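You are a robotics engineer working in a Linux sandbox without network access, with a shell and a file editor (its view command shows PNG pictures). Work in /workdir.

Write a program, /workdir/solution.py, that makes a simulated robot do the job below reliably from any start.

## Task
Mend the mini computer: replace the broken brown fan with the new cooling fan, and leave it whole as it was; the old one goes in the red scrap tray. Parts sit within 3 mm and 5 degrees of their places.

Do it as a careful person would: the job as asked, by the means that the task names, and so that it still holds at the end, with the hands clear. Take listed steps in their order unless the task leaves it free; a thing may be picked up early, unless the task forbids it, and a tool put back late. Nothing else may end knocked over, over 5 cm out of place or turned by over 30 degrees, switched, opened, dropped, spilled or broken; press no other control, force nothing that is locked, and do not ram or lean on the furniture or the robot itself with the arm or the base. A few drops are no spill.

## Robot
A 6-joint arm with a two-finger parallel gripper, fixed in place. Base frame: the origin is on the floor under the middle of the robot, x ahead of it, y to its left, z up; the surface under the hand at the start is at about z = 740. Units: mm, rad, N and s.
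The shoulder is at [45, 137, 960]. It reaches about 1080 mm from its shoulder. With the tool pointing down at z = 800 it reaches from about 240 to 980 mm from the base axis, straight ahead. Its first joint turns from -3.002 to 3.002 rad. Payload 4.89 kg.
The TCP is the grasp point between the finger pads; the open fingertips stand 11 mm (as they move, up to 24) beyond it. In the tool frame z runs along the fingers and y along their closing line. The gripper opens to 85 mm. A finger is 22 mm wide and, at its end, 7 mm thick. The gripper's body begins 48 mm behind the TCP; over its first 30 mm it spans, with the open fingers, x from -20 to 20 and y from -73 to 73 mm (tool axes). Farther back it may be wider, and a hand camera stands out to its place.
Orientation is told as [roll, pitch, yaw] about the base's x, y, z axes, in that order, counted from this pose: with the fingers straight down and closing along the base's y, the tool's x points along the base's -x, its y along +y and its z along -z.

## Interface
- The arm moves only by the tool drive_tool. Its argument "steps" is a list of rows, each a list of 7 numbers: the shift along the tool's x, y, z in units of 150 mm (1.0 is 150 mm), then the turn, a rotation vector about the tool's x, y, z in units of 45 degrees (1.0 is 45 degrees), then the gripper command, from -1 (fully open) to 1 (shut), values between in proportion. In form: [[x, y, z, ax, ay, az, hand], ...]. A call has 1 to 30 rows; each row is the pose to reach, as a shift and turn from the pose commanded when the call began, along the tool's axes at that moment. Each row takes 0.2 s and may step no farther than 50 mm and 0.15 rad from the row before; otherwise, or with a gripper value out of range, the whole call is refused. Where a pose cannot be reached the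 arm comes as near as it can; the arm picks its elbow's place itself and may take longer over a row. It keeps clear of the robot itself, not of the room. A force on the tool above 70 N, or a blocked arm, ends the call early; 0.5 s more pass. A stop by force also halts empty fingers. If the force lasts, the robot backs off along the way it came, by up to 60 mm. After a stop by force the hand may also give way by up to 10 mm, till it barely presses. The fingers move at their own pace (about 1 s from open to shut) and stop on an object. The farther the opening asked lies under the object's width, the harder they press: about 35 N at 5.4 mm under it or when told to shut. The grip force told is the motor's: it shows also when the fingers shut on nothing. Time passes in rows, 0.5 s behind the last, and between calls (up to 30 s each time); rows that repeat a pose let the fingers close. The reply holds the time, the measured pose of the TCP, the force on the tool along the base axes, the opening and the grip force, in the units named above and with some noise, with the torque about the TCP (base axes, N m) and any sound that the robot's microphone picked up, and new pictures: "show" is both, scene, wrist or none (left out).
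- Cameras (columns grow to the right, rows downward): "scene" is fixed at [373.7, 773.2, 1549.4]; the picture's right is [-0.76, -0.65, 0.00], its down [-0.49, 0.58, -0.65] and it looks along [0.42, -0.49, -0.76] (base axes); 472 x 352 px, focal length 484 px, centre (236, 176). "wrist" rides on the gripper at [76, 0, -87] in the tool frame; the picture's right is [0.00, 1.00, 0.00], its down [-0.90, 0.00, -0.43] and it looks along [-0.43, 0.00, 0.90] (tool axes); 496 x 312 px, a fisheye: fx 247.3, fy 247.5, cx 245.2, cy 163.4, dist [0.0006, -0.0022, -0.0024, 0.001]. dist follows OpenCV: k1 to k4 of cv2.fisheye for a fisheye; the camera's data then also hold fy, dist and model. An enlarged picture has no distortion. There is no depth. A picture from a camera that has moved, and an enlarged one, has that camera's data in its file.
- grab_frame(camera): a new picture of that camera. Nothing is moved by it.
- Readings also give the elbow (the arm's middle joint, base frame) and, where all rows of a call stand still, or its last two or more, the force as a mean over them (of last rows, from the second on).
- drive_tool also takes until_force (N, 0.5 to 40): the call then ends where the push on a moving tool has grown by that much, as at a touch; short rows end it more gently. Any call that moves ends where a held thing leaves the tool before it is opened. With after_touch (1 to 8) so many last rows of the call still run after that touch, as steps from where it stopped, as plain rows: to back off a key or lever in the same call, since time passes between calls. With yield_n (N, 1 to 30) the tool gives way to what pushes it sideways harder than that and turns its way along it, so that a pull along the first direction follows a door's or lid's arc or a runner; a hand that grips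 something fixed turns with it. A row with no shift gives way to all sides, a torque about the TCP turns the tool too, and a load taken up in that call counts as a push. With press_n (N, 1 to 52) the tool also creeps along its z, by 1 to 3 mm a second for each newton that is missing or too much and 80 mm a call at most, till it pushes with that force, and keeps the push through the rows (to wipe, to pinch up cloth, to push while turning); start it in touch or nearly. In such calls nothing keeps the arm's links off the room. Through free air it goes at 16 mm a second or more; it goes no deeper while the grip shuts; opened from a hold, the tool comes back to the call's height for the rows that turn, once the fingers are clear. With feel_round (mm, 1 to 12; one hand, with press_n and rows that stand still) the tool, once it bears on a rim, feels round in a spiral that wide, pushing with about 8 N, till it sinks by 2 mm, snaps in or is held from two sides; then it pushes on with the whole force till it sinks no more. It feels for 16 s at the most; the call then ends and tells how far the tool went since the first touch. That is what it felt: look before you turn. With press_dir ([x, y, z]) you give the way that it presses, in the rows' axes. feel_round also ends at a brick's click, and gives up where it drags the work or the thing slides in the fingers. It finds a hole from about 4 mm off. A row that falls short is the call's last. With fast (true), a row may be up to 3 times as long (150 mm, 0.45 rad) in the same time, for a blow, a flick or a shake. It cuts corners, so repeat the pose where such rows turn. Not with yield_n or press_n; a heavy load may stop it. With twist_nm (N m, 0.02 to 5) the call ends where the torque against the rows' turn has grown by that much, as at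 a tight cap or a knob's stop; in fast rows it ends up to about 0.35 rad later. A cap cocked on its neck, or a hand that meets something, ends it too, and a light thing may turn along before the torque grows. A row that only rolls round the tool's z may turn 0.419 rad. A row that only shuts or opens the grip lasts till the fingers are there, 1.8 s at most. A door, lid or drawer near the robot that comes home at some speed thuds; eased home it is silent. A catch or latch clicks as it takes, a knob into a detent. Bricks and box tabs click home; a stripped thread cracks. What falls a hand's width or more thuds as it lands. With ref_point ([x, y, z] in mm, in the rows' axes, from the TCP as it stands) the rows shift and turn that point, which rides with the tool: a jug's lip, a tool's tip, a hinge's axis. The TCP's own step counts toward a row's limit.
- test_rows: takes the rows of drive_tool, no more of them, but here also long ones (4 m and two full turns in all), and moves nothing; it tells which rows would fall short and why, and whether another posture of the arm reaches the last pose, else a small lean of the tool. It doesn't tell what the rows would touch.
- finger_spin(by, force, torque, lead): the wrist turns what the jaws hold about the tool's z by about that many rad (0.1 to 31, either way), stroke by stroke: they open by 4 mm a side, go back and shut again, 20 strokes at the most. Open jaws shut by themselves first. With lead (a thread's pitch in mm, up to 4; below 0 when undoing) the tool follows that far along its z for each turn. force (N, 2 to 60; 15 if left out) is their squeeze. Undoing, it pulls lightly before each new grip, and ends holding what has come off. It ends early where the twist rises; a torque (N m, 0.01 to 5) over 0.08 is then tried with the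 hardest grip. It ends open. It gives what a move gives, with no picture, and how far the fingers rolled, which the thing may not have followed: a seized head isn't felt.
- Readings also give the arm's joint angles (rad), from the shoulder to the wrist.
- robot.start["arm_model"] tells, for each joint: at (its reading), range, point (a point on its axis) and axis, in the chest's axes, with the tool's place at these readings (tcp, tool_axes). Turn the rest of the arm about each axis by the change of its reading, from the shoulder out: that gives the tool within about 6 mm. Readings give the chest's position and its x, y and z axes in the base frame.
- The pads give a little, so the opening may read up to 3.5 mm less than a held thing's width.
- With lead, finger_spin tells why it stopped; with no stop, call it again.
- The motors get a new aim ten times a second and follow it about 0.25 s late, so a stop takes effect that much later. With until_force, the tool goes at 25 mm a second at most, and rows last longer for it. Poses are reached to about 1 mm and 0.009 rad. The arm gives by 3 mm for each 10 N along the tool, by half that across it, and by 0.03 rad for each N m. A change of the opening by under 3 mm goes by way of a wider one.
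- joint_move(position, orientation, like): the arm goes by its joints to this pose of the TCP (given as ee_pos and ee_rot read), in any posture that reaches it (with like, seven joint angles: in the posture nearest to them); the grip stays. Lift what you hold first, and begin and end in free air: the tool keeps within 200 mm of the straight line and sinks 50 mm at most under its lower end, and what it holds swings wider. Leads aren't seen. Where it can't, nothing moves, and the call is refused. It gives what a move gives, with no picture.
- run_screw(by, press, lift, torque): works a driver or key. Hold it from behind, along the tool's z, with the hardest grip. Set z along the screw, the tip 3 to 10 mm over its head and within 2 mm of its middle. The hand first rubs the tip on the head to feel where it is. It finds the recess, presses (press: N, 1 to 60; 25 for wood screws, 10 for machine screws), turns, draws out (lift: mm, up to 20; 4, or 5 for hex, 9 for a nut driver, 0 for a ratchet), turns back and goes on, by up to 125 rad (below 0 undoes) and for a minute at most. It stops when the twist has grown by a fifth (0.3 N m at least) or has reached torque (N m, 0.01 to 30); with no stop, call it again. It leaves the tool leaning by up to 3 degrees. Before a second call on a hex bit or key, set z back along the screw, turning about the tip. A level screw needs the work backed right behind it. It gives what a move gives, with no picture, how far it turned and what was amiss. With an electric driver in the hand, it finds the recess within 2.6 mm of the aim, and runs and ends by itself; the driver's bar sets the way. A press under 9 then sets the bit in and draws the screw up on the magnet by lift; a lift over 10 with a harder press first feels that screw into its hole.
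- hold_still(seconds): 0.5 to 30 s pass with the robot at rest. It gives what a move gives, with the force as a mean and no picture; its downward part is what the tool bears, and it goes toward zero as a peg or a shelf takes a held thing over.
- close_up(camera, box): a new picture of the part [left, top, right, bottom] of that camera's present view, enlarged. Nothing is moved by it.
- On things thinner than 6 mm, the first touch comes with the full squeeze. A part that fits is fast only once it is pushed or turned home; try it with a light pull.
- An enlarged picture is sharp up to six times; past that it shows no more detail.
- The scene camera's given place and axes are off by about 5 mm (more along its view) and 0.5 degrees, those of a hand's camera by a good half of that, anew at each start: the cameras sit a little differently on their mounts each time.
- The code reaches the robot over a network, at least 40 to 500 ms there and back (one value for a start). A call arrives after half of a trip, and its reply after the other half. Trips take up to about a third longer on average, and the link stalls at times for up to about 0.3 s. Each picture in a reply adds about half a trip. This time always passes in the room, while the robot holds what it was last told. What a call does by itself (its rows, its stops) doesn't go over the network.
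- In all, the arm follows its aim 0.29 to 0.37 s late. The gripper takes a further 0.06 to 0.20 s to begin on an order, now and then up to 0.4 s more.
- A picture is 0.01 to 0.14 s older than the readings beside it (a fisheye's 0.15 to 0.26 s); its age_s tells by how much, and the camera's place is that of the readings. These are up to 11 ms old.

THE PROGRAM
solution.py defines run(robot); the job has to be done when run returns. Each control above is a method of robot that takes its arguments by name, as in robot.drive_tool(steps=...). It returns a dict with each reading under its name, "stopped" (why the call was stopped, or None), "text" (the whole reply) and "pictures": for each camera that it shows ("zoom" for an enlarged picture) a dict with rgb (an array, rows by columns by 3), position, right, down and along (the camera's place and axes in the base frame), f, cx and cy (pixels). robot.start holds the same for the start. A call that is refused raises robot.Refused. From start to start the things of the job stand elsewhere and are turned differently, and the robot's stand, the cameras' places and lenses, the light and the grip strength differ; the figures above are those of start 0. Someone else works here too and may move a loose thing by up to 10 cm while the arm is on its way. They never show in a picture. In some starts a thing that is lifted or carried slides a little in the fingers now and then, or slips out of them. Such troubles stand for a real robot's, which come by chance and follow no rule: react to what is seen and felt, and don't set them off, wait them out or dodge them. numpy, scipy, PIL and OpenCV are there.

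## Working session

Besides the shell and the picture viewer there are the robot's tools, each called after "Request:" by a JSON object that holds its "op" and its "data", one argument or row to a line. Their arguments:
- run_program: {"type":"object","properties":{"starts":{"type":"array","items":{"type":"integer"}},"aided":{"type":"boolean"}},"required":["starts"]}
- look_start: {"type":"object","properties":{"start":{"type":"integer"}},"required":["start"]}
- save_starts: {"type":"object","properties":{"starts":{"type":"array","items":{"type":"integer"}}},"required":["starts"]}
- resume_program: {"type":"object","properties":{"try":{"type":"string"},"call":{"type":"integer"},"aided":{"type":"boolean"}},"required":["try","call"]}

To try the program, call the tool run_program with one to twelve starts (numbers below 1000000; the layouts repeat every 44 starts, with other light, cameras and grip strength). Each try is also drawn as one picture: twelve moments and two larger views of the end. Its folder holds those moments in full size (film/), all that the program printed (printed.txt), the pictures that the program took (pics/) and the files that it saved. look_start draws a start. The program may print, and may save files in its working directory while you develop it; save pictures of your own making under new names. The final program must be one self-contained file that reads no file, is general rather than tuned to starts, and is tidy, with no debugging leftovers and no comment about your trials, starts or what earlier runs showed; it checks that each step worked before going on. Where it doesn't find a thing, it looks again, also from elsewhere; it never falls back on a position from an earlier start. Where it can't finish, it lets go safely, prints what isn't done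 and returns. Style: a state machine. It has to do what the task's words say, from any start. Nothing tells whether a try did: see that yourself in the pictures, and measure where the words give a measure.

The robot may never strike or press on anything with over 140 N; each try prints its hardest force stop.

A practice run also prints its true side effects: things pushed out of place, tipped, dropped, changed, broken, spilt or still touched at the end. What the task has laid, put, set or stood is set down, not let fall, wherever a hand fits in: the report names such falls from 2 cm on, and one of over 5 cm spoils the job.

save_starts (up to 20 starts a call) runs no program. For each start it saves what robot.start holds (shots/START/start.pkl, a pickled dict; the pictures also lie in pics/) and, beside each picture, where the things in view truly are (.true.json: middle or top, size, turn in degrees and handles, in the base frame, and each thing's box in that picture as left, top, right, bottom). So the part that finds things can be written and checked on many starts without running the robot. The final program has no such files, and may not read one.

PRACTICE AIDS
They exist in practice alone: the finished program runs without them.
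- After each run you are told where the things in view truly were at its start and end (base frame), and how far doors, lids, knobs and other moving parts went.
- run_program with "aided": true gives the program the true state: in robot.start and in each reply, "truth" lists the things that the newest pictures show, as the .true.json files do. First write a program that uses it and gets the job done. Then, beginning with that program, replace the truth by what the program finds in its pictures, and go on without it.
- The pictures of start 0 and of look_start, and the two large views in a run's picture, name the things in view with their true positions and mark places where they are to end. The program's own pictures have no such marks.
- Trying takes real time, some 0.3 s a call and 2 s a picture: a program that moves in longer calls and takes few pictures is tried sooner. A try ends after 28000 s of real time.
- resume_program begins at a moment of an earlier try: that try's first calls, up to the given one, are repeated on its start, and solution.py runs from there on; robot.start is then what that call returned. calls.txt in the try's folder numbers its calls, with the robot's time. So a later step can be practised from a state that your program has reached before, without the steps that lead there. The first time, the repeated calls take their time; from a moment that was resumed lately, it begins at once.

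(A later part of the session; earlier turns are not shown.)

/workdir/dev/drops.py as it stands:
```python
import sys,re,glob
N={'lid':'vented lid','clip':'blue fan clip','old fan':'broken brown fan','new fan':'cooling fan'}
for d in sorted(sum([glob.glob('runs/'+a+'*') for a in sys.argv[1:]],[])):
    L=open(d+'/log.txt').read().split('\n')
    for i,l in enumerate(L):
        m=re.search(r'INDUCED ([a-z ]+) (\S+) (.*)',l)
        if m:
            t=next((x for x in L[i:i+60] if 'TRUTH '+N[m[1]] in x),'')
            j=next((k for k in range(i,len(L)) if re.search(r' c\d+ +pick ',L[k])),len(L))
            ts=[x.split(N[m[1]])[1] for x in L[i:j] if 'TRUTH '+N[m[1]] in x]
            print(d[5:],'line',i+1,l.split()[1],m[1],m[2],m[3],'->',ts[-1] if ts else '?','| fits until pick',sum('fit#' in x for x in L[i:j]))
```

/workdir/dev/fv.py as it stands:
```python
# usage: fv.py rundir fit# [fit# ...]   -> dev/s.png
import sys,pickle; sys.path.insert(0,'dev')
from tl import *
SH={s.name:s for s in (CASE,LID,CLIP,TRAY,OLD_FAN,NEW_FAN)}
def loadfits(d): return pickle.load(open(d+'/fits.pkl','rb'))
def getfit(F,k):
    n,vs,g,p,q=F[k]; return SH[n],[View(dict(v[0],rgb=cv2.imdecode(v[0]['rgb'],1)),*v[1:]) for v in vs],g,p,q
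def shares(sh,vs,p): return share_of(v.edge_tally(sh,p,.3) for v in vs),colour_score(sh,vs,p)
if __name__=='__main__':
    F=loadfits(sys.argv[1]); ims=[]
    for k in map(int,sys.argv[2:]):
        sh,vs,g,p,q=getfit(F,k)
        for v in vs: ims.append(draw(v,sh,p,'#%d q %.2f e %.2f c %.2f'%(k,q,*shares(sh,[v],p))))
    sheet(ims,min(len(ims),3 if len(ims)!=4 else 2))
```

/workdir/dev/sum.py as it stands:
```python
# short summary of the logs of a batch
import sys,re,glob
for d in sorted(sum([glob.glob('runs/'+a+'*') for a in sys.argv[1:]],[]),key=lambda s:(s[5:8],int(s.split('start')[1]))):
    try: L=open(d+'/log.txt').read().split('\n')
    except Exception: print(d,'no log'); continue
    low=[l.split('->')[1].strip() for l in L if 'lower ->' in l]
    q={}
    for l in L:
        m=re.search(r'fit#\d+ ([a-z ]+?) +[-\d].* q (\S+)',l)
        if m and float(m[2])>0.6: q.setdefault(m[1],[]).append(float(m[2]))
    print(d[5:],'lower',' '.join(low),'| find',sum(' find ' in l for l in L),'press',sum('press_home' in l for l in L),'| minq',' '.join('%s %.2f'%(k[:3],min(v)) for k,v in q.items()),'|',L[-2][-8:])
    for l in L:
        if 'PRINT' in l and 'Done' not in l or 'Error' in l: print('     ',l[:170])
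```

```bash
cd /workdir; python3 dev/sum.py 017_; python3 dev/drops.py 017_; grep -n "FALLEN\|PRINT\|INDUCED\|TRUTH cool\| grip w" runs/017_start25/log.txt | cut -c1-170 | tail -90
```

```text
017_start20 lower 0.1 1.0 -0.2 -0.3 inf -1.6 -10.9 0.1 0.1 1.2 0.1 | find 0 press 0 | minq lid 0.88 tra 0.86 new 0.92 cas 0.88 cli 0.61 old 0.76 |  cpu 174
        55.0 c33  PRINT Trouble with the step to take the lid off: the held thing left the tool
       219.3 c99  PRINT Trouble with the step to put the old fan in the tray: the held thing left the tool
       426.1 c167 PRINT Trouble with the step to put the clip back: the held thing left the tool
       497.3 c186 PRINT Trouble with the step to put the clip back: the clip is no longer between the fingers
       574.7 c205 PRINT Trouble with the step to put the clip back: the clip is no longer between the fingers
       657.2 c228 PRINT Trouble with the step to put the clip back: the clip hangs askew and has to be taken anew
       754.1 c257 PRINT Trouble with the step to put the clip back: the arm does not reach there
       828.9 c277 PRINT Trouble with the step to put the clip back: the clip hangs askew and has to be taken anew
017_start24 lower -0.0 -0.1 -0.1 -0.0 1.1 0.2 0.2 1.5 0.1 | find 1 press 0 | minq lid 0.86 tra 0.70 new 0.86 cas 0.88 cli 0.74 old 0.91 |  cpu 114
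        93.9 c54  PRINT Trouble with the step to take the fan clip off: the held thing left the tool
       262.1 c111 PRINT Trouble with the step to fit the new fan: the new fan is no longer between the fingers
       307.9 c130 PRINT Trouble with the step to fit the new fan: the held thing left the tool
       447.1 c175 PRINT Trouble with the step to put the clip back: the held thing left the tool
       533.5 c199 PRINT Trouble with the step to put the clip back: the clip hangs askew and has to be taken anew
017_start25 lower -0.2 -0.5 -0.0 0.0 -0.1 | find 0 press 0 | minq lid 0.88 tra 0.86 new 0.61 cas 0.88 cli 0.82 old 0.93 |  cpu 353
        85.2 c53  PRINT Trouble with the step to take the fan clip off: the held thing left the tool
       252.4 c117 PRINT Trouble with the step to fit the new fan: the held thing left the tool
       329.4 c136 PRINT Trouble with the step to fit the new fan: the arm does not reach there
       416.7 c157 PRINT Trouble with the step to fit the new fan: the new fan hangs askew and has to be taken anew
       517.3 c183 PRINT Trouble with the step to fit the new fan: the new fan hangs askew and has to be taken anew
       620.5 c212 PRINT Trouble with the step to fit the new fan: the held thing left the tool
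       695.4 c232 PRINT Trouble with the step to fit the new fan: the fingers missed the new fan
       772.4 c252 PRINT Trouble with the step to fit the new fan: the fingers missed the new fan
       855.6 c272 PRINT Trouble with the step to fit the new fan: the fingers missed the new fan
       938.7 c292 PRINT Trouble with the step to fit the new fan: the fingers missed the new fan
      1021.6 c312 PRINT Trouble with the step to fit the new fan: the fingers missed the new fan
      1103.2 c332 PRINT Trouble with the step to fit the new fan: the fingers missed the new fan
      1175.6 c351 PRINT Trouble with the step to fit the new fan: the new fan is no longer between the fingers
      1186.3 c356 PRINT Not done: fit the new fan; put the clip back; put the lid back; check the result
017_start26 lower -0.3 -0.4 0.0 -0.0 0.1 -0.1 -0.1 1.5 0.4 | find 0 press 0 | minq lid 0.86 tra 0.84 new 0.82 cas 0.89 cli 0.78 old 0.91 |  cpu 105
        55.7 c33  PRINT Trouble with the step to take the lid off: the held thing left the tool
       326.1 c138 PRINT Trouble with the step to put the clip back: the held thing left the tool
       410.5 c163 PRINT Trouble with the step to put the clip back: the held thing left the tool
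       496.3 c188 PRINT Trouble with the step to put the clip back: the clip hangs askew and has to be taken anew
017_start20 line 45 c30 lid 0.8 [47. 63. 58.] ->  [610.0, 496.0, 781.0] -43.0 28 | fits until pick 2
017_start20 line 149 c96 old fan 1.1 [ 16. -86.  54.] ->  [697.0, 486.0, 807.0] -28.0 0 | fits until pick 3
017_start20 line 260 c164 clip 0.21 [-13.  -3.  54.] ->  [696.0, 568.0, 761.0] -41.0 82 | fits until pick 2
017_start24 line 86 c51 clip 0.22 [22. -3. 54.] ->  [709.0, 624.0, 788.0] -64.0 0 | fits until pick 2
017_start24 line 212 c127 new fan 1.0 [ 63. -34.  53.] ->  [700.0, 552.0, 807.0] 38.0 0 | fits until pick 2
017_start24 line 285 c172 clip 1.3 [ 98. -13.  54.] ->  [738.0, 534.0, 747.0] -63.0 0 | fits until pick 2
017_start25 line 82 c50 clip 0.53 [-23. -43.  54.] ->  [690.0, 587.0, 799.0] -79.0 13 | fits until pick 2
017_start25 line 191 c114 new fan 0.93 [ 67. -13.  53.] ->  [723.0, 535.0, 773.0] 112.0 157 | fits until pick 2
017_start25 line 346 c209 new fan 0.46 [ 27. -22.  53.] ->  [707.0, 521.0, 769.0] -169.0 13 | fits until pick 2
017_start26 line 45 c30 lid 1.02 [-100.   27.   58.] ->  [488.0, 452.0, 789.0] -155.0 32 | fits until pick 2
017_start26 line 223 c135 clip 0.96 [ 13. -63.  54.] ->  [553.0, 537.0, 807.0] -76.0 0 | fits until pick 2
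017_start26 line 260 c160 clip 0.35 [  4. -23.  54.] ->  [560.0, 506.0, 778.0] -92.0 50 | fits until pick 2
3:   0.0 c1           TRUTH cooling fan [720.0, 417.0, 747.0] -82.0 0
82:  79.7 c50  INDUCED clip 0.53 [-23. -43.  54.]
84:  85.2 c53  PRINT Trouble with the step to take the fan clip off: the held thing left the tool
98: 107.0 c62     fit#21 clip   689.2  587.8  798.5 yaw -169.3 tilt 12.7 q 0.87 FALLEN 150.0 12s
105: 132.9 c68     fit#22 clip   688.9  587.9  798.1 yaw   10.6 tilt 12.5 q 0.84 FALLEN 25.0 12s
107: 132.9 c68    grip w 13 rel tilt 15   688.1  587.9  823.4 yaw   10.6 tilt  2.5 cost 0.5
182: 238.8 c111         TRUTH cooling fan [720.0, 418.0, 748.0] -82.0 0
184: 241.5 c112         TRUTH cooling fan [721.0, 417.0, 762.0] -82.0 0
186: 243.8 c113         TRUTH cooling fan [720.0, 418.0, 824.0] -82.0 0
191: 246.0 c114 INDUCED new fan 0.93 [ 67. -13.  53.]
192: 246.0 c115         TRUTH cooling fan [723.0, 535.0, 773.0] 112.0 157
193: 252.4 c117 PRINT Trouble with the step to fit the new fan: the held thing left the tool
208: 276.3 c127    fit#37 new fan   722.0  535.5  772.6 yaw  -66.0 tilt 157.4 q 0.76 FALLEN 150.0 15s
215: 305.4 c133    fit#38 new fan   722.2  535.6  771.7 yaw  -68.6 tilt 157.8 q 0.86 FALLEN 25.0 16s
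217: 305.4 c133   grip w 50 rel tilt 135   719.5  542.1  794.0 yaw  111.7 tilt 22.8 cost 3.2
219: 329.4 c136 PRINT Trouble with the step to fit the new fan: the arm does not reach there
231: 348.0 c143    fit#39 new fan   722.0  535.8  773.0 yaw -157.7 tilt 157.1 q 0.75 FALLEN 150.0 16s
238: 377.8 c149    fit#40 new fan   722.2  535.6  772.1 yaw   21.2 tilt 157.7 q 0.86 FALLEN 25.0 16s
240: 377.8 c149   grip w 50 rel tilt 150   721.2  538.0  793.7 yaw  111.7 tilt  7.7 cost 2.0
245: 409.7 c154         TRUTH cooling fan [722.0, 535.0, 773.0] 112.0 158
247: 412.4 c155         TRUTH cooling fan [723.0, 534.0, 787.0] 112.0 158
249: 414.7 c156         TRUTH cooling fan [723.0, 534.0, 834.0] 112.0 158
254: 416.7 c157 PRINT Trouble with the step to fit the new fan: the new fan hangs askew and has to be taken anew
257: 416.7 c158         TRUTH cooling fan [551.0, 340.0, 841.0] -1.0 104
261: 423.8 c160         TRUTH cooling fan [619.0, 340.0, 766.0] 0.0 104
265: 430.5 c161         TRUTH cooling fan [612.0, 340.0, 765.0] -180.0 90
278: 454.7 c170    fit#44 new fan   611.1  340.8  763.8 yaw  -89.8 tilt 89.7 q 0.61 FALLEN 150.0 14s
285: 482.3 c176    fit#45 new fan   611.2  340.7  763.9 yaw -179.7 tilt 90.3 q 0.67 FALLEN 25.0 15s
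287: 482.3 c176   grip w 50 rel tilt 45   629.1  340.8  778.8 yaw    0.3 tilt 45.3 cost 6.2
291: 510.2 c180         TRUTH cooling fan [612.0, 341.0, 765.0] -142.0 90
293: 512.9 c181         TRUTH cooling fan [611.0, 340.0, 779.0] 163.0 90
295: 515.2 c182         TRUTH cooling fan [610.0, 341.0, 842.0] -170.0 90
297: 517.3 c183         TRUTH cooling fan [610.0, 341.0, 842.0] -173.0 90
301: 517.3 c183 PRINT Trouble with the step to fit the new fan: the new fan hangs askew and has to be taken anew
304: 517.3 c184         TRUTH cooling fan [532.0, 330.0, 825.0] -180.0 4
308: 522.9 c186         TRUTH cooling fan [590.0, 330.0, 749.0] -180.0 3
312: 529.8 c187         TRUTH cooling fan [590.0, 329.0, 747.0] -180.0 0
325: 554.1 c196    fit#49 new fan   589.4  329.9  746.9 yaw -179.7 tilt  0.6 q 0.76 FALLEN 150.0 11s
332: 579.1 c202    fit#50 new fan   589.5  330.1  745.9 yaw -179.7 tilt  0.5 q 0.82 FALLEN 25.0 14s
337: 606.0 c206         TRUTH cooling fan [590.0, 331.0, 747.0] -180.0 0
339: 608.5 c207         TRUTH cooling fan [592.0, 330.0, 761.0] -180.0 0
341: 610.9 c208         TRUTH cooling fan [591.0, 330.0, 823.0] -180.0 0
346: 613.0 c209 INDUCED new fan 0.46 [ 27. -22.  53.]
347: 613.0 c210         TRUTH cooling fan [707.0, 521.0, 769.0] -169.0 13
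348: 620.5 c212 PRINT Trouble with the step to fit the new fan: the held thing left the tool
363: 644.5 c222    fit#53 new fan   706.2  521.8  768.1 yaw -169.7 tilt 12.7 q 0.79 FALLEN 150.0 11s
370: 669.8 c228    fit#54 new fan   706.4  521.7  767.7 yaw   10.4 tilt 12.4 q 0.83 FALLEN 25.0 12s
376: 693.1 c232         TRUTH cooling fan [707.0, 523.0, 769.0] -170.0 13
378: 695.4 c232 PRINT Trouble with the step to fit the new fan: the fingers missed the new fan
393: 719.0 c242    fit#56 new fan   705.9  523.7  768.3 yaw  -79.6 tilt 13.2 q 0.78 FALLEN 150.0 13s
400: 746.1 c248    fit#57 new fan   705.9  523.3  767.7 yaw  100.2 tilt 12.4 q 0.82 FALLEN 25.0 12s
402: 746.1 c248   grip w 50 rel tilt 0   718.3  522.0  783.7 yaw   10.2 tilt 12.4 cost 5.9
406: 769.8 c252         TRUTH cooling fan [706.0, 523.0, 769.0] -170.0 13
408: 772.4 c252 PRINT Trouble with the step to fit the new fan: the fingers missed the new fan
411: 772.4 c253         TRUTH cooling fan [706.0, 524.0, 769.0] -170.0 13
424: 796.5 c262    fit#59 new fan   705.5  524.6  768.6 yaw   10.3 tilt 13.3 q 0.80 FALLEN 150.0 13s
431: 823.2 c268    fit#60 new fan   705.7  523.9  768.0 yaw   10.1 tilt 12.5 q 0.82 FALLEN 25.0 15s
433: 823.2 c268   grip w 50 rel tilt 15   711.8  521.0  785.9 yaw   11.7 tilt 19.5 cost 9.0
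438: 849.2 c272         TRUTH cooling fan [707.0, 524.0, 769.0] -170.0 13
440: 855.6 c272 PRINT Trouble with the step to fit the new fan: the fingers missed the new fan
443: 855.6 c273         TRUTH cooling fan [707.0, 525.0, 769.0] -170.0 13
456: 879.7 c282    fit#62 new fan   705.8  525.3  768.8 yaw   10.2 tilt 13.2 q 0.79 FALLEN 150.0 13s
463: 906.6 c288    fit#63 new fan   705.9  525.0  767.8 yaw   10.2 tilt 12.3 q 0.82 FALLEN 25.0 14s
465: 906.6 c288   grip w 50 rel tilt 15   713.0  522.3  785.8 yaw    8.5 tilt 19.3 cost 13.4
470: 932.3 c292         TRUTH cooling fan [706.0, 526.0, 769.0] -170.0 13
472: 938.7 c292 PRINT Trouble with the step to fit the new fan: the fingers missed the new fan
487: 962.5 c302    fit#65 new fan   705.3  526.7  768.3 yaw  -79.8 tilt 13.3 q 0.80 FALLEN 150.0 14s
494: 990.6 c308    fit#66 new fan   705.4  526.3  767.5 yaw  -80.1 tilt 12.3 q 0.81 FALLEN 25.0 13s
496: 990.6 c308   grip w 50 rel tilt 15   723.4  525.5  785.4 yaw   11.5 tilt 19.5 cost 18.0
501:1015.1 c312         TRUTH cooling fan [706.0, 527.0, 769.0] -170.0 13
503:1021.6 c312 PRINT Trouble with the step to fit the new fan: the fingers missed the new fan
518:1045.7 c322    fit#68 new fan   705.2  528.0  768.4 yaw -170.0 tilt 13.4 q 0.80 FALLEN 150.0 14s
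525:1073.4 c328    fit#69 new fan   705.2  527.4  768.1 yaw -170.2 tilt 12.3 q 0.81 FALLEN 25.0 12s
527:1073.4 c328   grip w 50 rel tilt 15   700.5  522.6  786.1 yaw    8.2 tilt 19.4 cost 36.4
532:1103.2 c332 PRINT Trouble with the step to fit the new fan: the fingers missed the new fan
535:1103.2 c333         TRUTH cooling fan [705.0, 528.0, 769.0] -170.0 13
548:1127.2 c342    fit#71 new fan   704.8  528.4  768.7 yaw  -79.8 tilt 13.3 q 0.79 FALLEN 150.0 11s
555:1151.8 c348    fit#72 new fan   704.9  527.9  767.7 yaw    9.9 tilt 12.3 q 0.81 FALLEN 25.0 12s
557:1151.8 c348   grip w 50 rel tilt 30   707.0  524.1  786.2 yaw    6.5 tilt 32.5 cost 37.1
561:1175.6 c351 PRINT Trouble with the step to fit the new fan: the new fan is no longer between the fingers
568:1186.3 c356 PRINT Not done: fit the new fan; put the clip back; put the lid back; check the result
```

```bash
cd /workdir && sed -n '215,222p;370,380p;400,410p' runs/017_start25/log.txt | cut -c1-175; sed -n '134,137p' runs/017_start25/calls.txt | cut -c1-400; python3 dev/fv.py runs/017_start25 54 55 57 | head
```

```text
 305.4 c133    fit#38 new fan   722.2  535.6  771.7 yaw  -68.6 tilt 157.8 q 0.86 FALLEN 25.0 16s
 305.4 c133 pick new fan
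 305.4 c133   grip w 50 rel tilt 135   719.5  542.1  794.0 yaw  111.7 tilt 22.8 cost 3.2
 326.9 c134       drive   704.1  559.2  935.7 yaw   10.7 tilt 10.9 err [-1.9 -1.9 -0.3] F [0.2, -0.1, 0.2] o 65.6  
 329.4 c136 PRINT Trouble with the step to fit the new fan: the arm does not reach there
 329.4 c136 recover
 329.4 c136 let_go
 330.3 c137 fit_new_fan
 669.8 c228    fit#54 new fan   706.4  521.7  767.7 yaw   10.4 tilt 12.4 q 0.83 FALLEN 25.0 12s
 669.8 c228 pick new fan
 687.6 c229       drive   710.3  503.4  851.7 yaw   10.4 tilt 12.3 err [ 0.5 -0.2 -0.3] F [-0.5, 0.6, 0.3] o 65.7  
 693.1 c230       drive   707.4  518.6  783.5 yaw   10.4 tilt 12.3 err [ 0.3  0.3 -0.1] F [0.4, 0.4, -0.4] o 65.7  
 693.1 c231    fit#55 new fan   706.0  521.2  768.7 yaw  -79.6 tilt 12.8 q 0.90 6d
 693.1 c232         TRUTH mini computer case [722.0, 577.0, 770.0] -80.0 0
 693.1 c232         TRUTH cooling fan [707.0, 523.0, 769.0] -170.0 13
 695.4 c232       drive   708.0  515.9  786.6 yaw   10.4 tilt 12.4 err [ 0.9 -2.4  3. ] F [0.3, -1.7, -0.6] o 55.3  stopped in row 1: the held thing left the tool; the command
 695.4 c232 PRINT Trouble with the step to fit the new fan: the fingers missed the new fan
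 695.4 c232 recover
 695.4 c232 let_go
 746.1 c248    fit#57 new fan   705.9  523.3  767.7 yaw  100.2 tilt 12.4 q 0.82 FALLEN 25.0 12s
 746.1 c248 pick new fan
 746.1 c248   grip w 50 rel tilt 0   718.3  522.0  783.7 yaw   10.2 tilt 12.4 cost 5.9
 764.3 c249       drive   719.6  507.5  852.8 yaw   10.1 tilt 12.1 err [-1.3  0.2  0.8] F [-0.5, -0.4, -0.4] o 65.5  
 769.8 c250       drive   719.0  521.5  783.3 yaw   10.1 tilt 12.1 err [ 0.7 -0.5 -0.4] F [0.4, 0.9, 0.6] o 65.5  
 769.8 c251    fit#58 new fan   705.6  523.2  768.8 yaw  -79.7 tilt 12.8 q 0.90 6d
 769.8 c252         TRUTH cooling fan [706.0, 523.0, 769.0] -170.0 13
 772.4 c252       drive   719.7  518.9  786.4 yaw   10.1 tilt 12.3 err [ 1.4 -3.1  2.7] F [-0.2, -7.5, 6.8] o 55.7  
 772.4 c252 PRINT Trouble with the step to fit the new fan: the fingers missed the new fan
 772.4 c252 recover
 772.4 c252 let_go
134 326.9 s drive_tool
135 328.4 s drive_tool
136 329.4 s joint_move
137 330.3 s joint_move
```

View /workdir/dev/s.png

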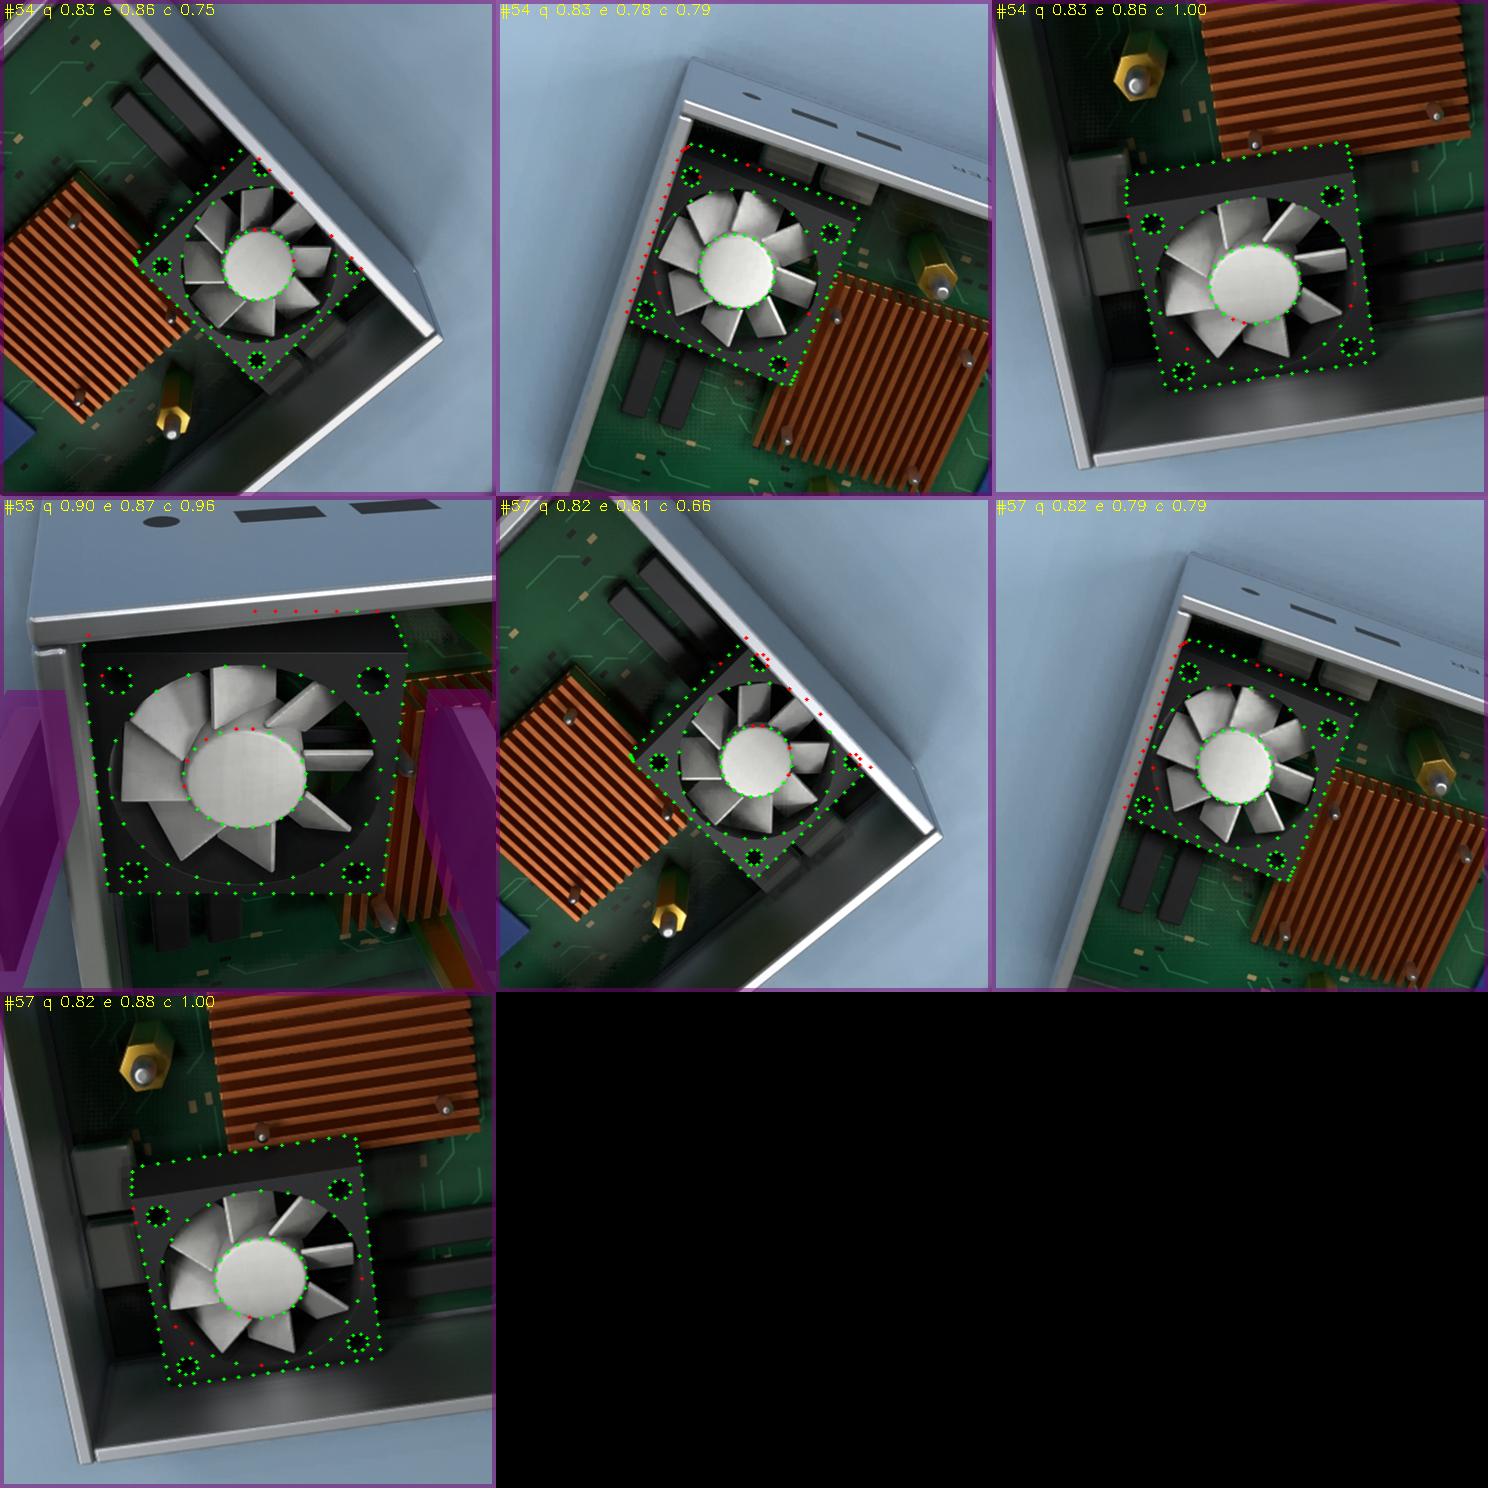

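```bash
cd /workdir && sed -n '260,470p' runs/017_start20/log.txt | grep -v attitude | cut -c1-165 | grep -v "drive.* 10[12][0-9]\.[0-9] yaw" | head -130
```

```text
 418.7 c164 INDUCED clip 0.21 [-13.  -3.  54.]
 418.7 c165         TRUTH blue fan clip [696.0, 568.0, 761.0] -41.0 82
 426.1 c167 PRINT Trouble with the step to put the clip back: the held thing left the tool
 426.1 c167 recover
 426.1 c167 let_go
 427.6 c168       drive   731.6  544.8  844.8 yaw   49.7 tilt  0.1 err [0. 0. 0.] F [0.2, -0.6, -0.4] o 29.1  
 430.0 c169       drive   732.5  545.4  869.5 yaw   49.7 tilt  0.1 err [ 0.9  0.6 -0.3] F [-0.3, 0.5, 0.9] o 29.1  
 431.2 c170 fit_clip
 431.2 c170 locate clip
 431.2 c170 study clip
 451.3 c176    fit#48 clip   696.2  566.6  769.8 yaw   49.2 tilt 88.5 q 0.77 FALLEN 150.0 10s
 476.7 c182    fit#49 clip   697.2  567.4  761.1 yaw -130.9 tilt 83.9 q 0.74 FALLEN 25.0 10s
 476.7 c182 pick clip
 476.7 c182   grip w 33.4 rel tilt 75   688.0  575.4  785.1 yaw  -41.0 tilt  8.9 cost 1.8
 490.1 c183       drive   679.5  581.8  852.4 yaw  -40.7 tilt  9.0 err [-0.7 -0.6  0.4] F [-0.2, 0.3, -0.1] o 29.1  
 491.7 c184       drive   679.5  581.8  852.4 yaw  -40.8 tilt  9.0 err [-0.7 -0.6  0.4] F [0.3, -0.9, -0.4] o 49.9  
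 491.7 c185         TRUTH blue fan clip [696.0, 567.0, 761.0] -41.0 80
 497.3 c185       drive   689.4  574.5  784.4 yaw  -40.8 tilt  8.9 err [ 1.4 -0.9 -0.7] F [-0.5, 0.3, -0.4] o 49.9  
 497.3 c186    fit#50 clip   707.0  562.4  758.2 yaw   49.8 tilt 96.2 q 0.61 6d
 497.3 c186 PRINT Trouble with the step to put the clip back: the clip is no longer between the fingers
 497.3 c186 recover
 497.3 c186 let_go
 497.3 c187         TRUTH blue fan clip [696.0, 568.0, 761.0] -41.0 82
 500.4 c187       drive   685.6  577.2  809.6 yaw  -40.8 tilt  9.0 err [ 0.5 -0.8 -0.2] F [0.1, -0.3, -0.1] o 49.9  
 501.6 c188 fit_clip
 501.6 c188 locate clip
 503.6 c189       drive   685.2  577.0  852.4 yaw  -40.8 tilt  9.0 err [-0.4 -0.2  0.4] F [-0.5, -0.1, 0.4] o 49.9  
 503.6 c189 study clip
 520.2 c195    fit#51 clip   696.9  566.4  763.6 yaw   48.2 tilt 92.8 q 0.79 FALLEN 150.0 10s
 545.5 c201    fit#52 clip   697.0  567.2  760.7 yaw -130.8 tilt 83.9 q 0.75 FALLEN 25.0 11s
 545.5 c201 pick clip
 545.5 c201   grip w 33.4 rel tilt 75   687.8  575.2  784.8 yaw  139.1 tilt  8.9 cost 2.3
 563.0 c202       drive   676.9  584.4  936.7 yaw   26.6 tilt  4.4 err [-0.6 -0.2  0.7] F [-0.6, -0.7, -0.2] o 49.9  
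 569.0 c203       drive   680.1  581.3  852.0 yaw  139.1 tilt  8.7 err [ 0.1 -1.   0. ] F [-0.2, 0.1, 0.5] o 49.9  
 574.7 c204       drive   688.2  575.5  784.6 yaw  139.1 tilt  8.7 err [ 0.4  0.3 -0.2] F [-1.2, 0.8, 0.9] o 49.9  
 574.7 c205    fit#53 clip   692.4  568.5  755.3 yaw   48.4 tilt 69.5 q 0.86 6d
 574.7 c205 PRINT Trouble with the step to put the clip back: the clip is no longer between the fingers
 574.7 c205 recover
 574.7 c205 let_go
 577.9 c206       drive   684.4  576.8  809.1 yaw  139.1 tilt  8.8 err [-0.6 -1.  -0.3] F [1.0, 0.3, -0.2] o 49.9  
 579.1 c207 fit_clip
 579.1 c207 locate clip
 581.1 c208       drive   684.1  576.2  853.2 yaw  139.0 tilt  8.7 err [-0.3 -0.6  1.2] F [0.1, -0.9, -0.6] o 49.9  
 581.1 c208 study clip
 587.1 c209       drive   679.4  582.5  935.6 yaw   26.6 tilt  4.6 err [-0.1  0.5 -0.4] F [-0.5, 0.0, -0.2] o 49.9  
 606.4 c215    fit#54 clip   696.7  566.5  768.5 yaw   44.1 tilt 98.3 q 0.78 FALLEN 150.0 8s
 629.8 c221    fit#55 clip   696.9  567.0  760.6 yaw   49.2 tilt 83.8 q 0.73 FALLEN 25.0 10s
 629.8 c221 pick clip
 629.8 c221   grip w 33.4 rel tilt 90   692.1  571.3  784.8 yaw  -41.0 tilt  6.2 cost 1.7
 644.1 c222       drive   698.5  567.5  851.2 yaw  -41.0 tilt  6.0 err [ 0.8  0.9 -0.8] F [-0.1, 0.6, -0.8] o 49.9  
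 649.7 c223       drive   692.1  571.2  784.4 yaw  -41.0 tilt  6.0 err [ 0.  -0.1 -0.4] F [-0.2, -0.2, -0.3] o 49.9  
 649.7 c224    fit#56 clip   696.5  568.1  761.4 yaw   49.1 tilt 84.7 q 0.79 6d
 652.4 c225       drive   692.1  571.3  784.5 yaw  -41.0 tilt  6.0 err [ 0.   0.  -0.3] F [-1.3, 0.5, 0.5] o 34.0  
 652.4 c226         TRUTH blue fan clip [695.0, 569.0, 774.0] -41.0 82
 655.0 c226       drive   691.4  572.4  798.1 yaw  -41.0 tilt  6.0 err [-0.7  1.1 -0.7] F [0.0, -0.1, -0.1] o 34.0  
 655.0 c227         TRUTH blue fan clip [697.0, 567.0, 823.0] -41.0 82
 657.2 c227       drive   693.1  570.4  846.5 yaw  -41.0 tilt  6.0 err [ 1.  -0.9 -2.2] F [-0.5, 0.1, -0.2] o 34.0  
 657.2 c228    fit#57 clip   706.7  559.8  800.5 yaw   48.6 tilt 86.2 q 0.78 6d
 657.2 c228   in hand True [ 21.9   1.  -44. ] [-69.9 -71.8  67.9]
 657.2 c228 insert
 657.2 c228 PRINT Trouble with the step to put the clip back: the clip hangs askew and has to be taken anew
 657.2 c228 recover
 657.2 c228 park
 657.2 c229         TRUTH blue fan clip [696.0, 567.0, 848.0] -41.0 82
 660.2 c229       drive   692.1  570.9  871.7 yaw  -41.0 tilt  6.0 err [ 0.  -0.4  0.4] F [-0.3, -1.0, 0.0] o 34.0  
 660.2 c230         TRUTH blue fan clip [640.0, 579.0, 851.0] -45.0 38
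 663.6 c230       drive   648.6  569.9  871.7 yaw  -45.0 tilt 50.6 err [ 0.2 -0.3 -1. ] F [-0.3, 0.8, -0.1] o 34.0  
 663.6 c231    fit#58 clip   634.6  585.6  823.4 yaw   43.9 tilt 39.2 q 0.76 6d
 663.6 c231   in hand True [ 24.    1.3 -46.8] [-67.2 -70.9  69.2]
 663.6 c232         TRUTH blue fan clip [574.0, 644.0, 765.0] -45.0 41
 671.3 c232       drive   582.7  636.2  786.4 yaw  -45.8 tilt 47.9 err [-0.2 -0.3 -0.2] F [-0.6, 0.8, 0.3] o 34.0  
 671.3 c233    fit#59 clip   570.4  648.9  741.8 yaw   44.9 tilt 49.1 q 0.74 6d
 671.3 c233   in hand True [ 21.2   0.8 -43. ] [-73.4 -75.6  66.3]
 671.3 c233   lower -> inf
 671.3 c234         TRUTH blue fan clip [576.0, 644.0, 850.0] -45.0 41
 675.0 c234       drive   583.9  636.0  871.7 yaw  -45.8 tilt 47.9 err [ 1.  -0.5  0. ] F [-0.2, 1.1, 0.7] o 34.0  
 675.0 c235         TRUTH blue fan clip [529.0, 611.0, 851.0] -45.0 38
 677.5 c235       drive   538.4  602.1  871.6 yaw  -45.2 tilt 50.3 err [ 0.1  1.6 -0.2] F [-1.1, 0.3, 0.9] o 34.0  
 677.5 c236    fit#60 clip   531.6  614.0  823.1 yaw   42.1 tilt 81.2 q 0.81 6d
 677.5 c236   in hand True [ 28.8   3.7 -41.2] [ -95.4 -100.9   43.1]
 677.5 c237         TRUTH mini computer case [733.0, 546.0, 770.0] -40.0 0
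 677.5 c237         TRUTH cooling fan [732.0, 546.0, 773.0] -130.0 0
 677.5 c237         TRUTH blue fan clip [484.0, 654.0, 781.0] -44.0 13
 684.2 c237       drive   499.3  640.3  794.4 yaw  -44.6 tilt 75.8 err [ 13.1 -11.4  24.3] F [-1.3, -0.4, 0.7] o 34.0  stopped in row 25: the force on the tool chang
 684.2 c238         TRUTH blue fan clip [485.0, 653.0, 783.0] -44.0 13
 684.2 c238    fit#61 clip   476.6  671.5  750.5 yaw   42.3 tilt 54.1 q 0.85 6d
 684.2 c238   in hand True [ 33.2   7.3 -47.6] [ -93.5 -100.4   43.6]
 684.2 c238   lower -> -1.6
 684.2 c238 let_go
 684.2 c239         TRUTH mini computer case [733.0, 547.0, 770.0] -40.0 0
 684.2 c239         TRUTH blue fan clip [526.0, 613.0, 747.0] 136.0 98
 687.0 c239       drive   500.0  639.2  794.0 yaw  -44.8 tilt 75.7 err [ 1.4 -0.3 -0.3] F [-0.4, 0.7, -0.1] o 49.5  
 689.5 c240       drive   518.8  622.0  800.7 yaw  -44.6 tilt 75.7 err [ 2.4 -0.9  0.6] F [-0.1, -0.5, 0.7] o 49.5  
 690.6 c241 fit_clip
 690.6 c241 locate clip
 692.6 c242       drive   519.5  621.6  852.3 yaw  -44.7 tilt 75.7 err [ 0.7 -0.4  0.3] F [0.3, 0.0, 0.4] o 49.5  
 692.6 c242 study clip
 710.5 c248    fit#62 clip   526.2  613.7  749.2 yaw   45.5 tilt 89.9 q 0.85 FALLEN 150.0 9s
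 735.7 c254    fit#63 clip   526.7  612.5  749.1 yaw   46.1 tilt 102.0 q 0.76 FALLEN 25.0 8s
 735.7 c254 pick clip
 735.7 c254   grip w 33.4 rel tilt 60   510.1  628.5  765.0 yaw  136.0 tilt 42.0 cost 4.1
 750.5 c255       drive   486.7  668.0  935.3 yaw   30.4 tilt 20.9 err [ 1.   0.  -0.7] F [0.5, 0.5, 0.0] o 49.5  
 754.1 c257 PRINT Trouble with the step to put the clip back: the arm does not reach there
 754.1 c257 recover
 754.1 c257 let_go
 755.3 c258 fit_clip
 755.3 c258 locate clip
 755.3 c258 study clip
 775.0 c264    fit#64 clip   527.0  612.7  751.0 yaw   46.4 tilt 105.7 q 0.87 FALLEN 150.0 10s
 800.2 c270    fit#65 clip   526.3  612.8  747.5 yaw -133.9 tilt 98.9 q 0.79 FALLEN 25.0 10s
 800.2 c270 pick clip
 800.2 c270   grip w 33.4 rel tilt 60   510.4  628.2  764.6 yaw  -44.0 tilt 38.9 cost 4.4
 814.4 c271       drive   460.0  676.5  852.9 yaw  -44.1 tilt 38.8 err [ 0.3 -0.9  0.9] F [-0.7, 0.7, -0.6] o 49.5  
 821.4 c272       drive   510.6  627.8  764.3 yaw  -43.9 tilt 38.8 err [ 0.2 -0.4 -0.3] F [-0.1, 0.3, -0.1] o 49.5  
 821.4 c273    fit#66 clip   526.0  614.0  746.4 yaw   42.9 tilt 94.9 q 0.87 6d
 823.9 c274       drive   510.1  628.1  765.1 yaw  -44.1 tilt 38.9 err [-0.3 -0.1  0.5] F [-0.2, -0.9, 2.2] o 34.1  
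 823.9 c275         TRUTH blue fan clip [526.0, 613.0, 762.0] 136.0 98
 826.4 c275       drive   510.1  628.3  779.3 yaw  -44.0 tilt 38.8 err [-0.3  0.1  0.7] F [0.0, -0.5, 0.5] o 34.1  
 826.4 c276         TRUTH blue fan clip [526.0, 611.0, 824.0] 136.0 98
 828.9 c276       drive   510.3  626.4  841.0 yaw  -44.0 tilt 38.8 err [-0.1 -1.8 -0.2] F [0.1, -0.4, -0.2] o 34.1  
 828.9 c277         TRUTH blue fan clip [526.0, 611.0, 823.0] 136.0 98
 828.9 c277    fit#67 clip   539.6  600.2  815.9 yaw   50.7 tilt 78.2 q 0.77 6d
 828.9 c277   in hand True [ 14.9   1.5 -44.2] [-25.6 -36.   87.7]
 828.9 c277 insert
 828.9 c277 PRINT Trouble with the step to put the clip back: the clip hangs askew and has to be taken anew
 828.9 c277 recover
 828.9 c277 park
 828.9 c278         TRUTH blue fan clip [527.0, 612.0, 835.0] 136.0 98
 831.8 c278       drive   511.0  627.2  852.3 yaw  -44.0 tilt 38.8 err [ 0.6 -1.   0.3] F [-0.4, -0.4, -0.7] o 34.1  
 831.8 c279         TRUTH blue fan clip [518.0, 646.0, 842.0] -37.0 19
```

```bash
cd /workdir && python3 dev/fv.py runs/017_start20 65 56 57 66; grep "force on the tool" runs/017_start20/log.txt | cut -c100-400; grep -i "force" runs/017_start20/printed.txt
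```

```text
6, 0.2] o 40.1  stopped in row 28: the force on the tool changed by as much as was ask
, 1.0] o 12.8  stopped in row 28: the force on the tool changed by as much as was ask
.3, 0.3] o 49.9  stopped in row 26: the force on the tool changed by as much as was ask
0, -0.5] o 50.0  stopped in row 18: the force on the tool changed by as much as was ask
 -0.4, 0.7] o 34.0  stopped in row 25: the force on the tool changed by as much as was ask
4, 0.3] o 34.1  stopped in row 30: the force on the tool changed by as much as was ask
0, -1.5] o 12.7 snap stopped in row 15: the force on the tool changed by as much as was ask
, 2.6] o 12.7  stopped in row 11: the force on the tool changed by as much as was ask
0, 1.0] o 39.8  stopped in row 17: the force on the tool changed by as much as was ask
3, 1.2] o 39.8 snap stopped in row 12: the force on the tool changed by as much as was ask
```

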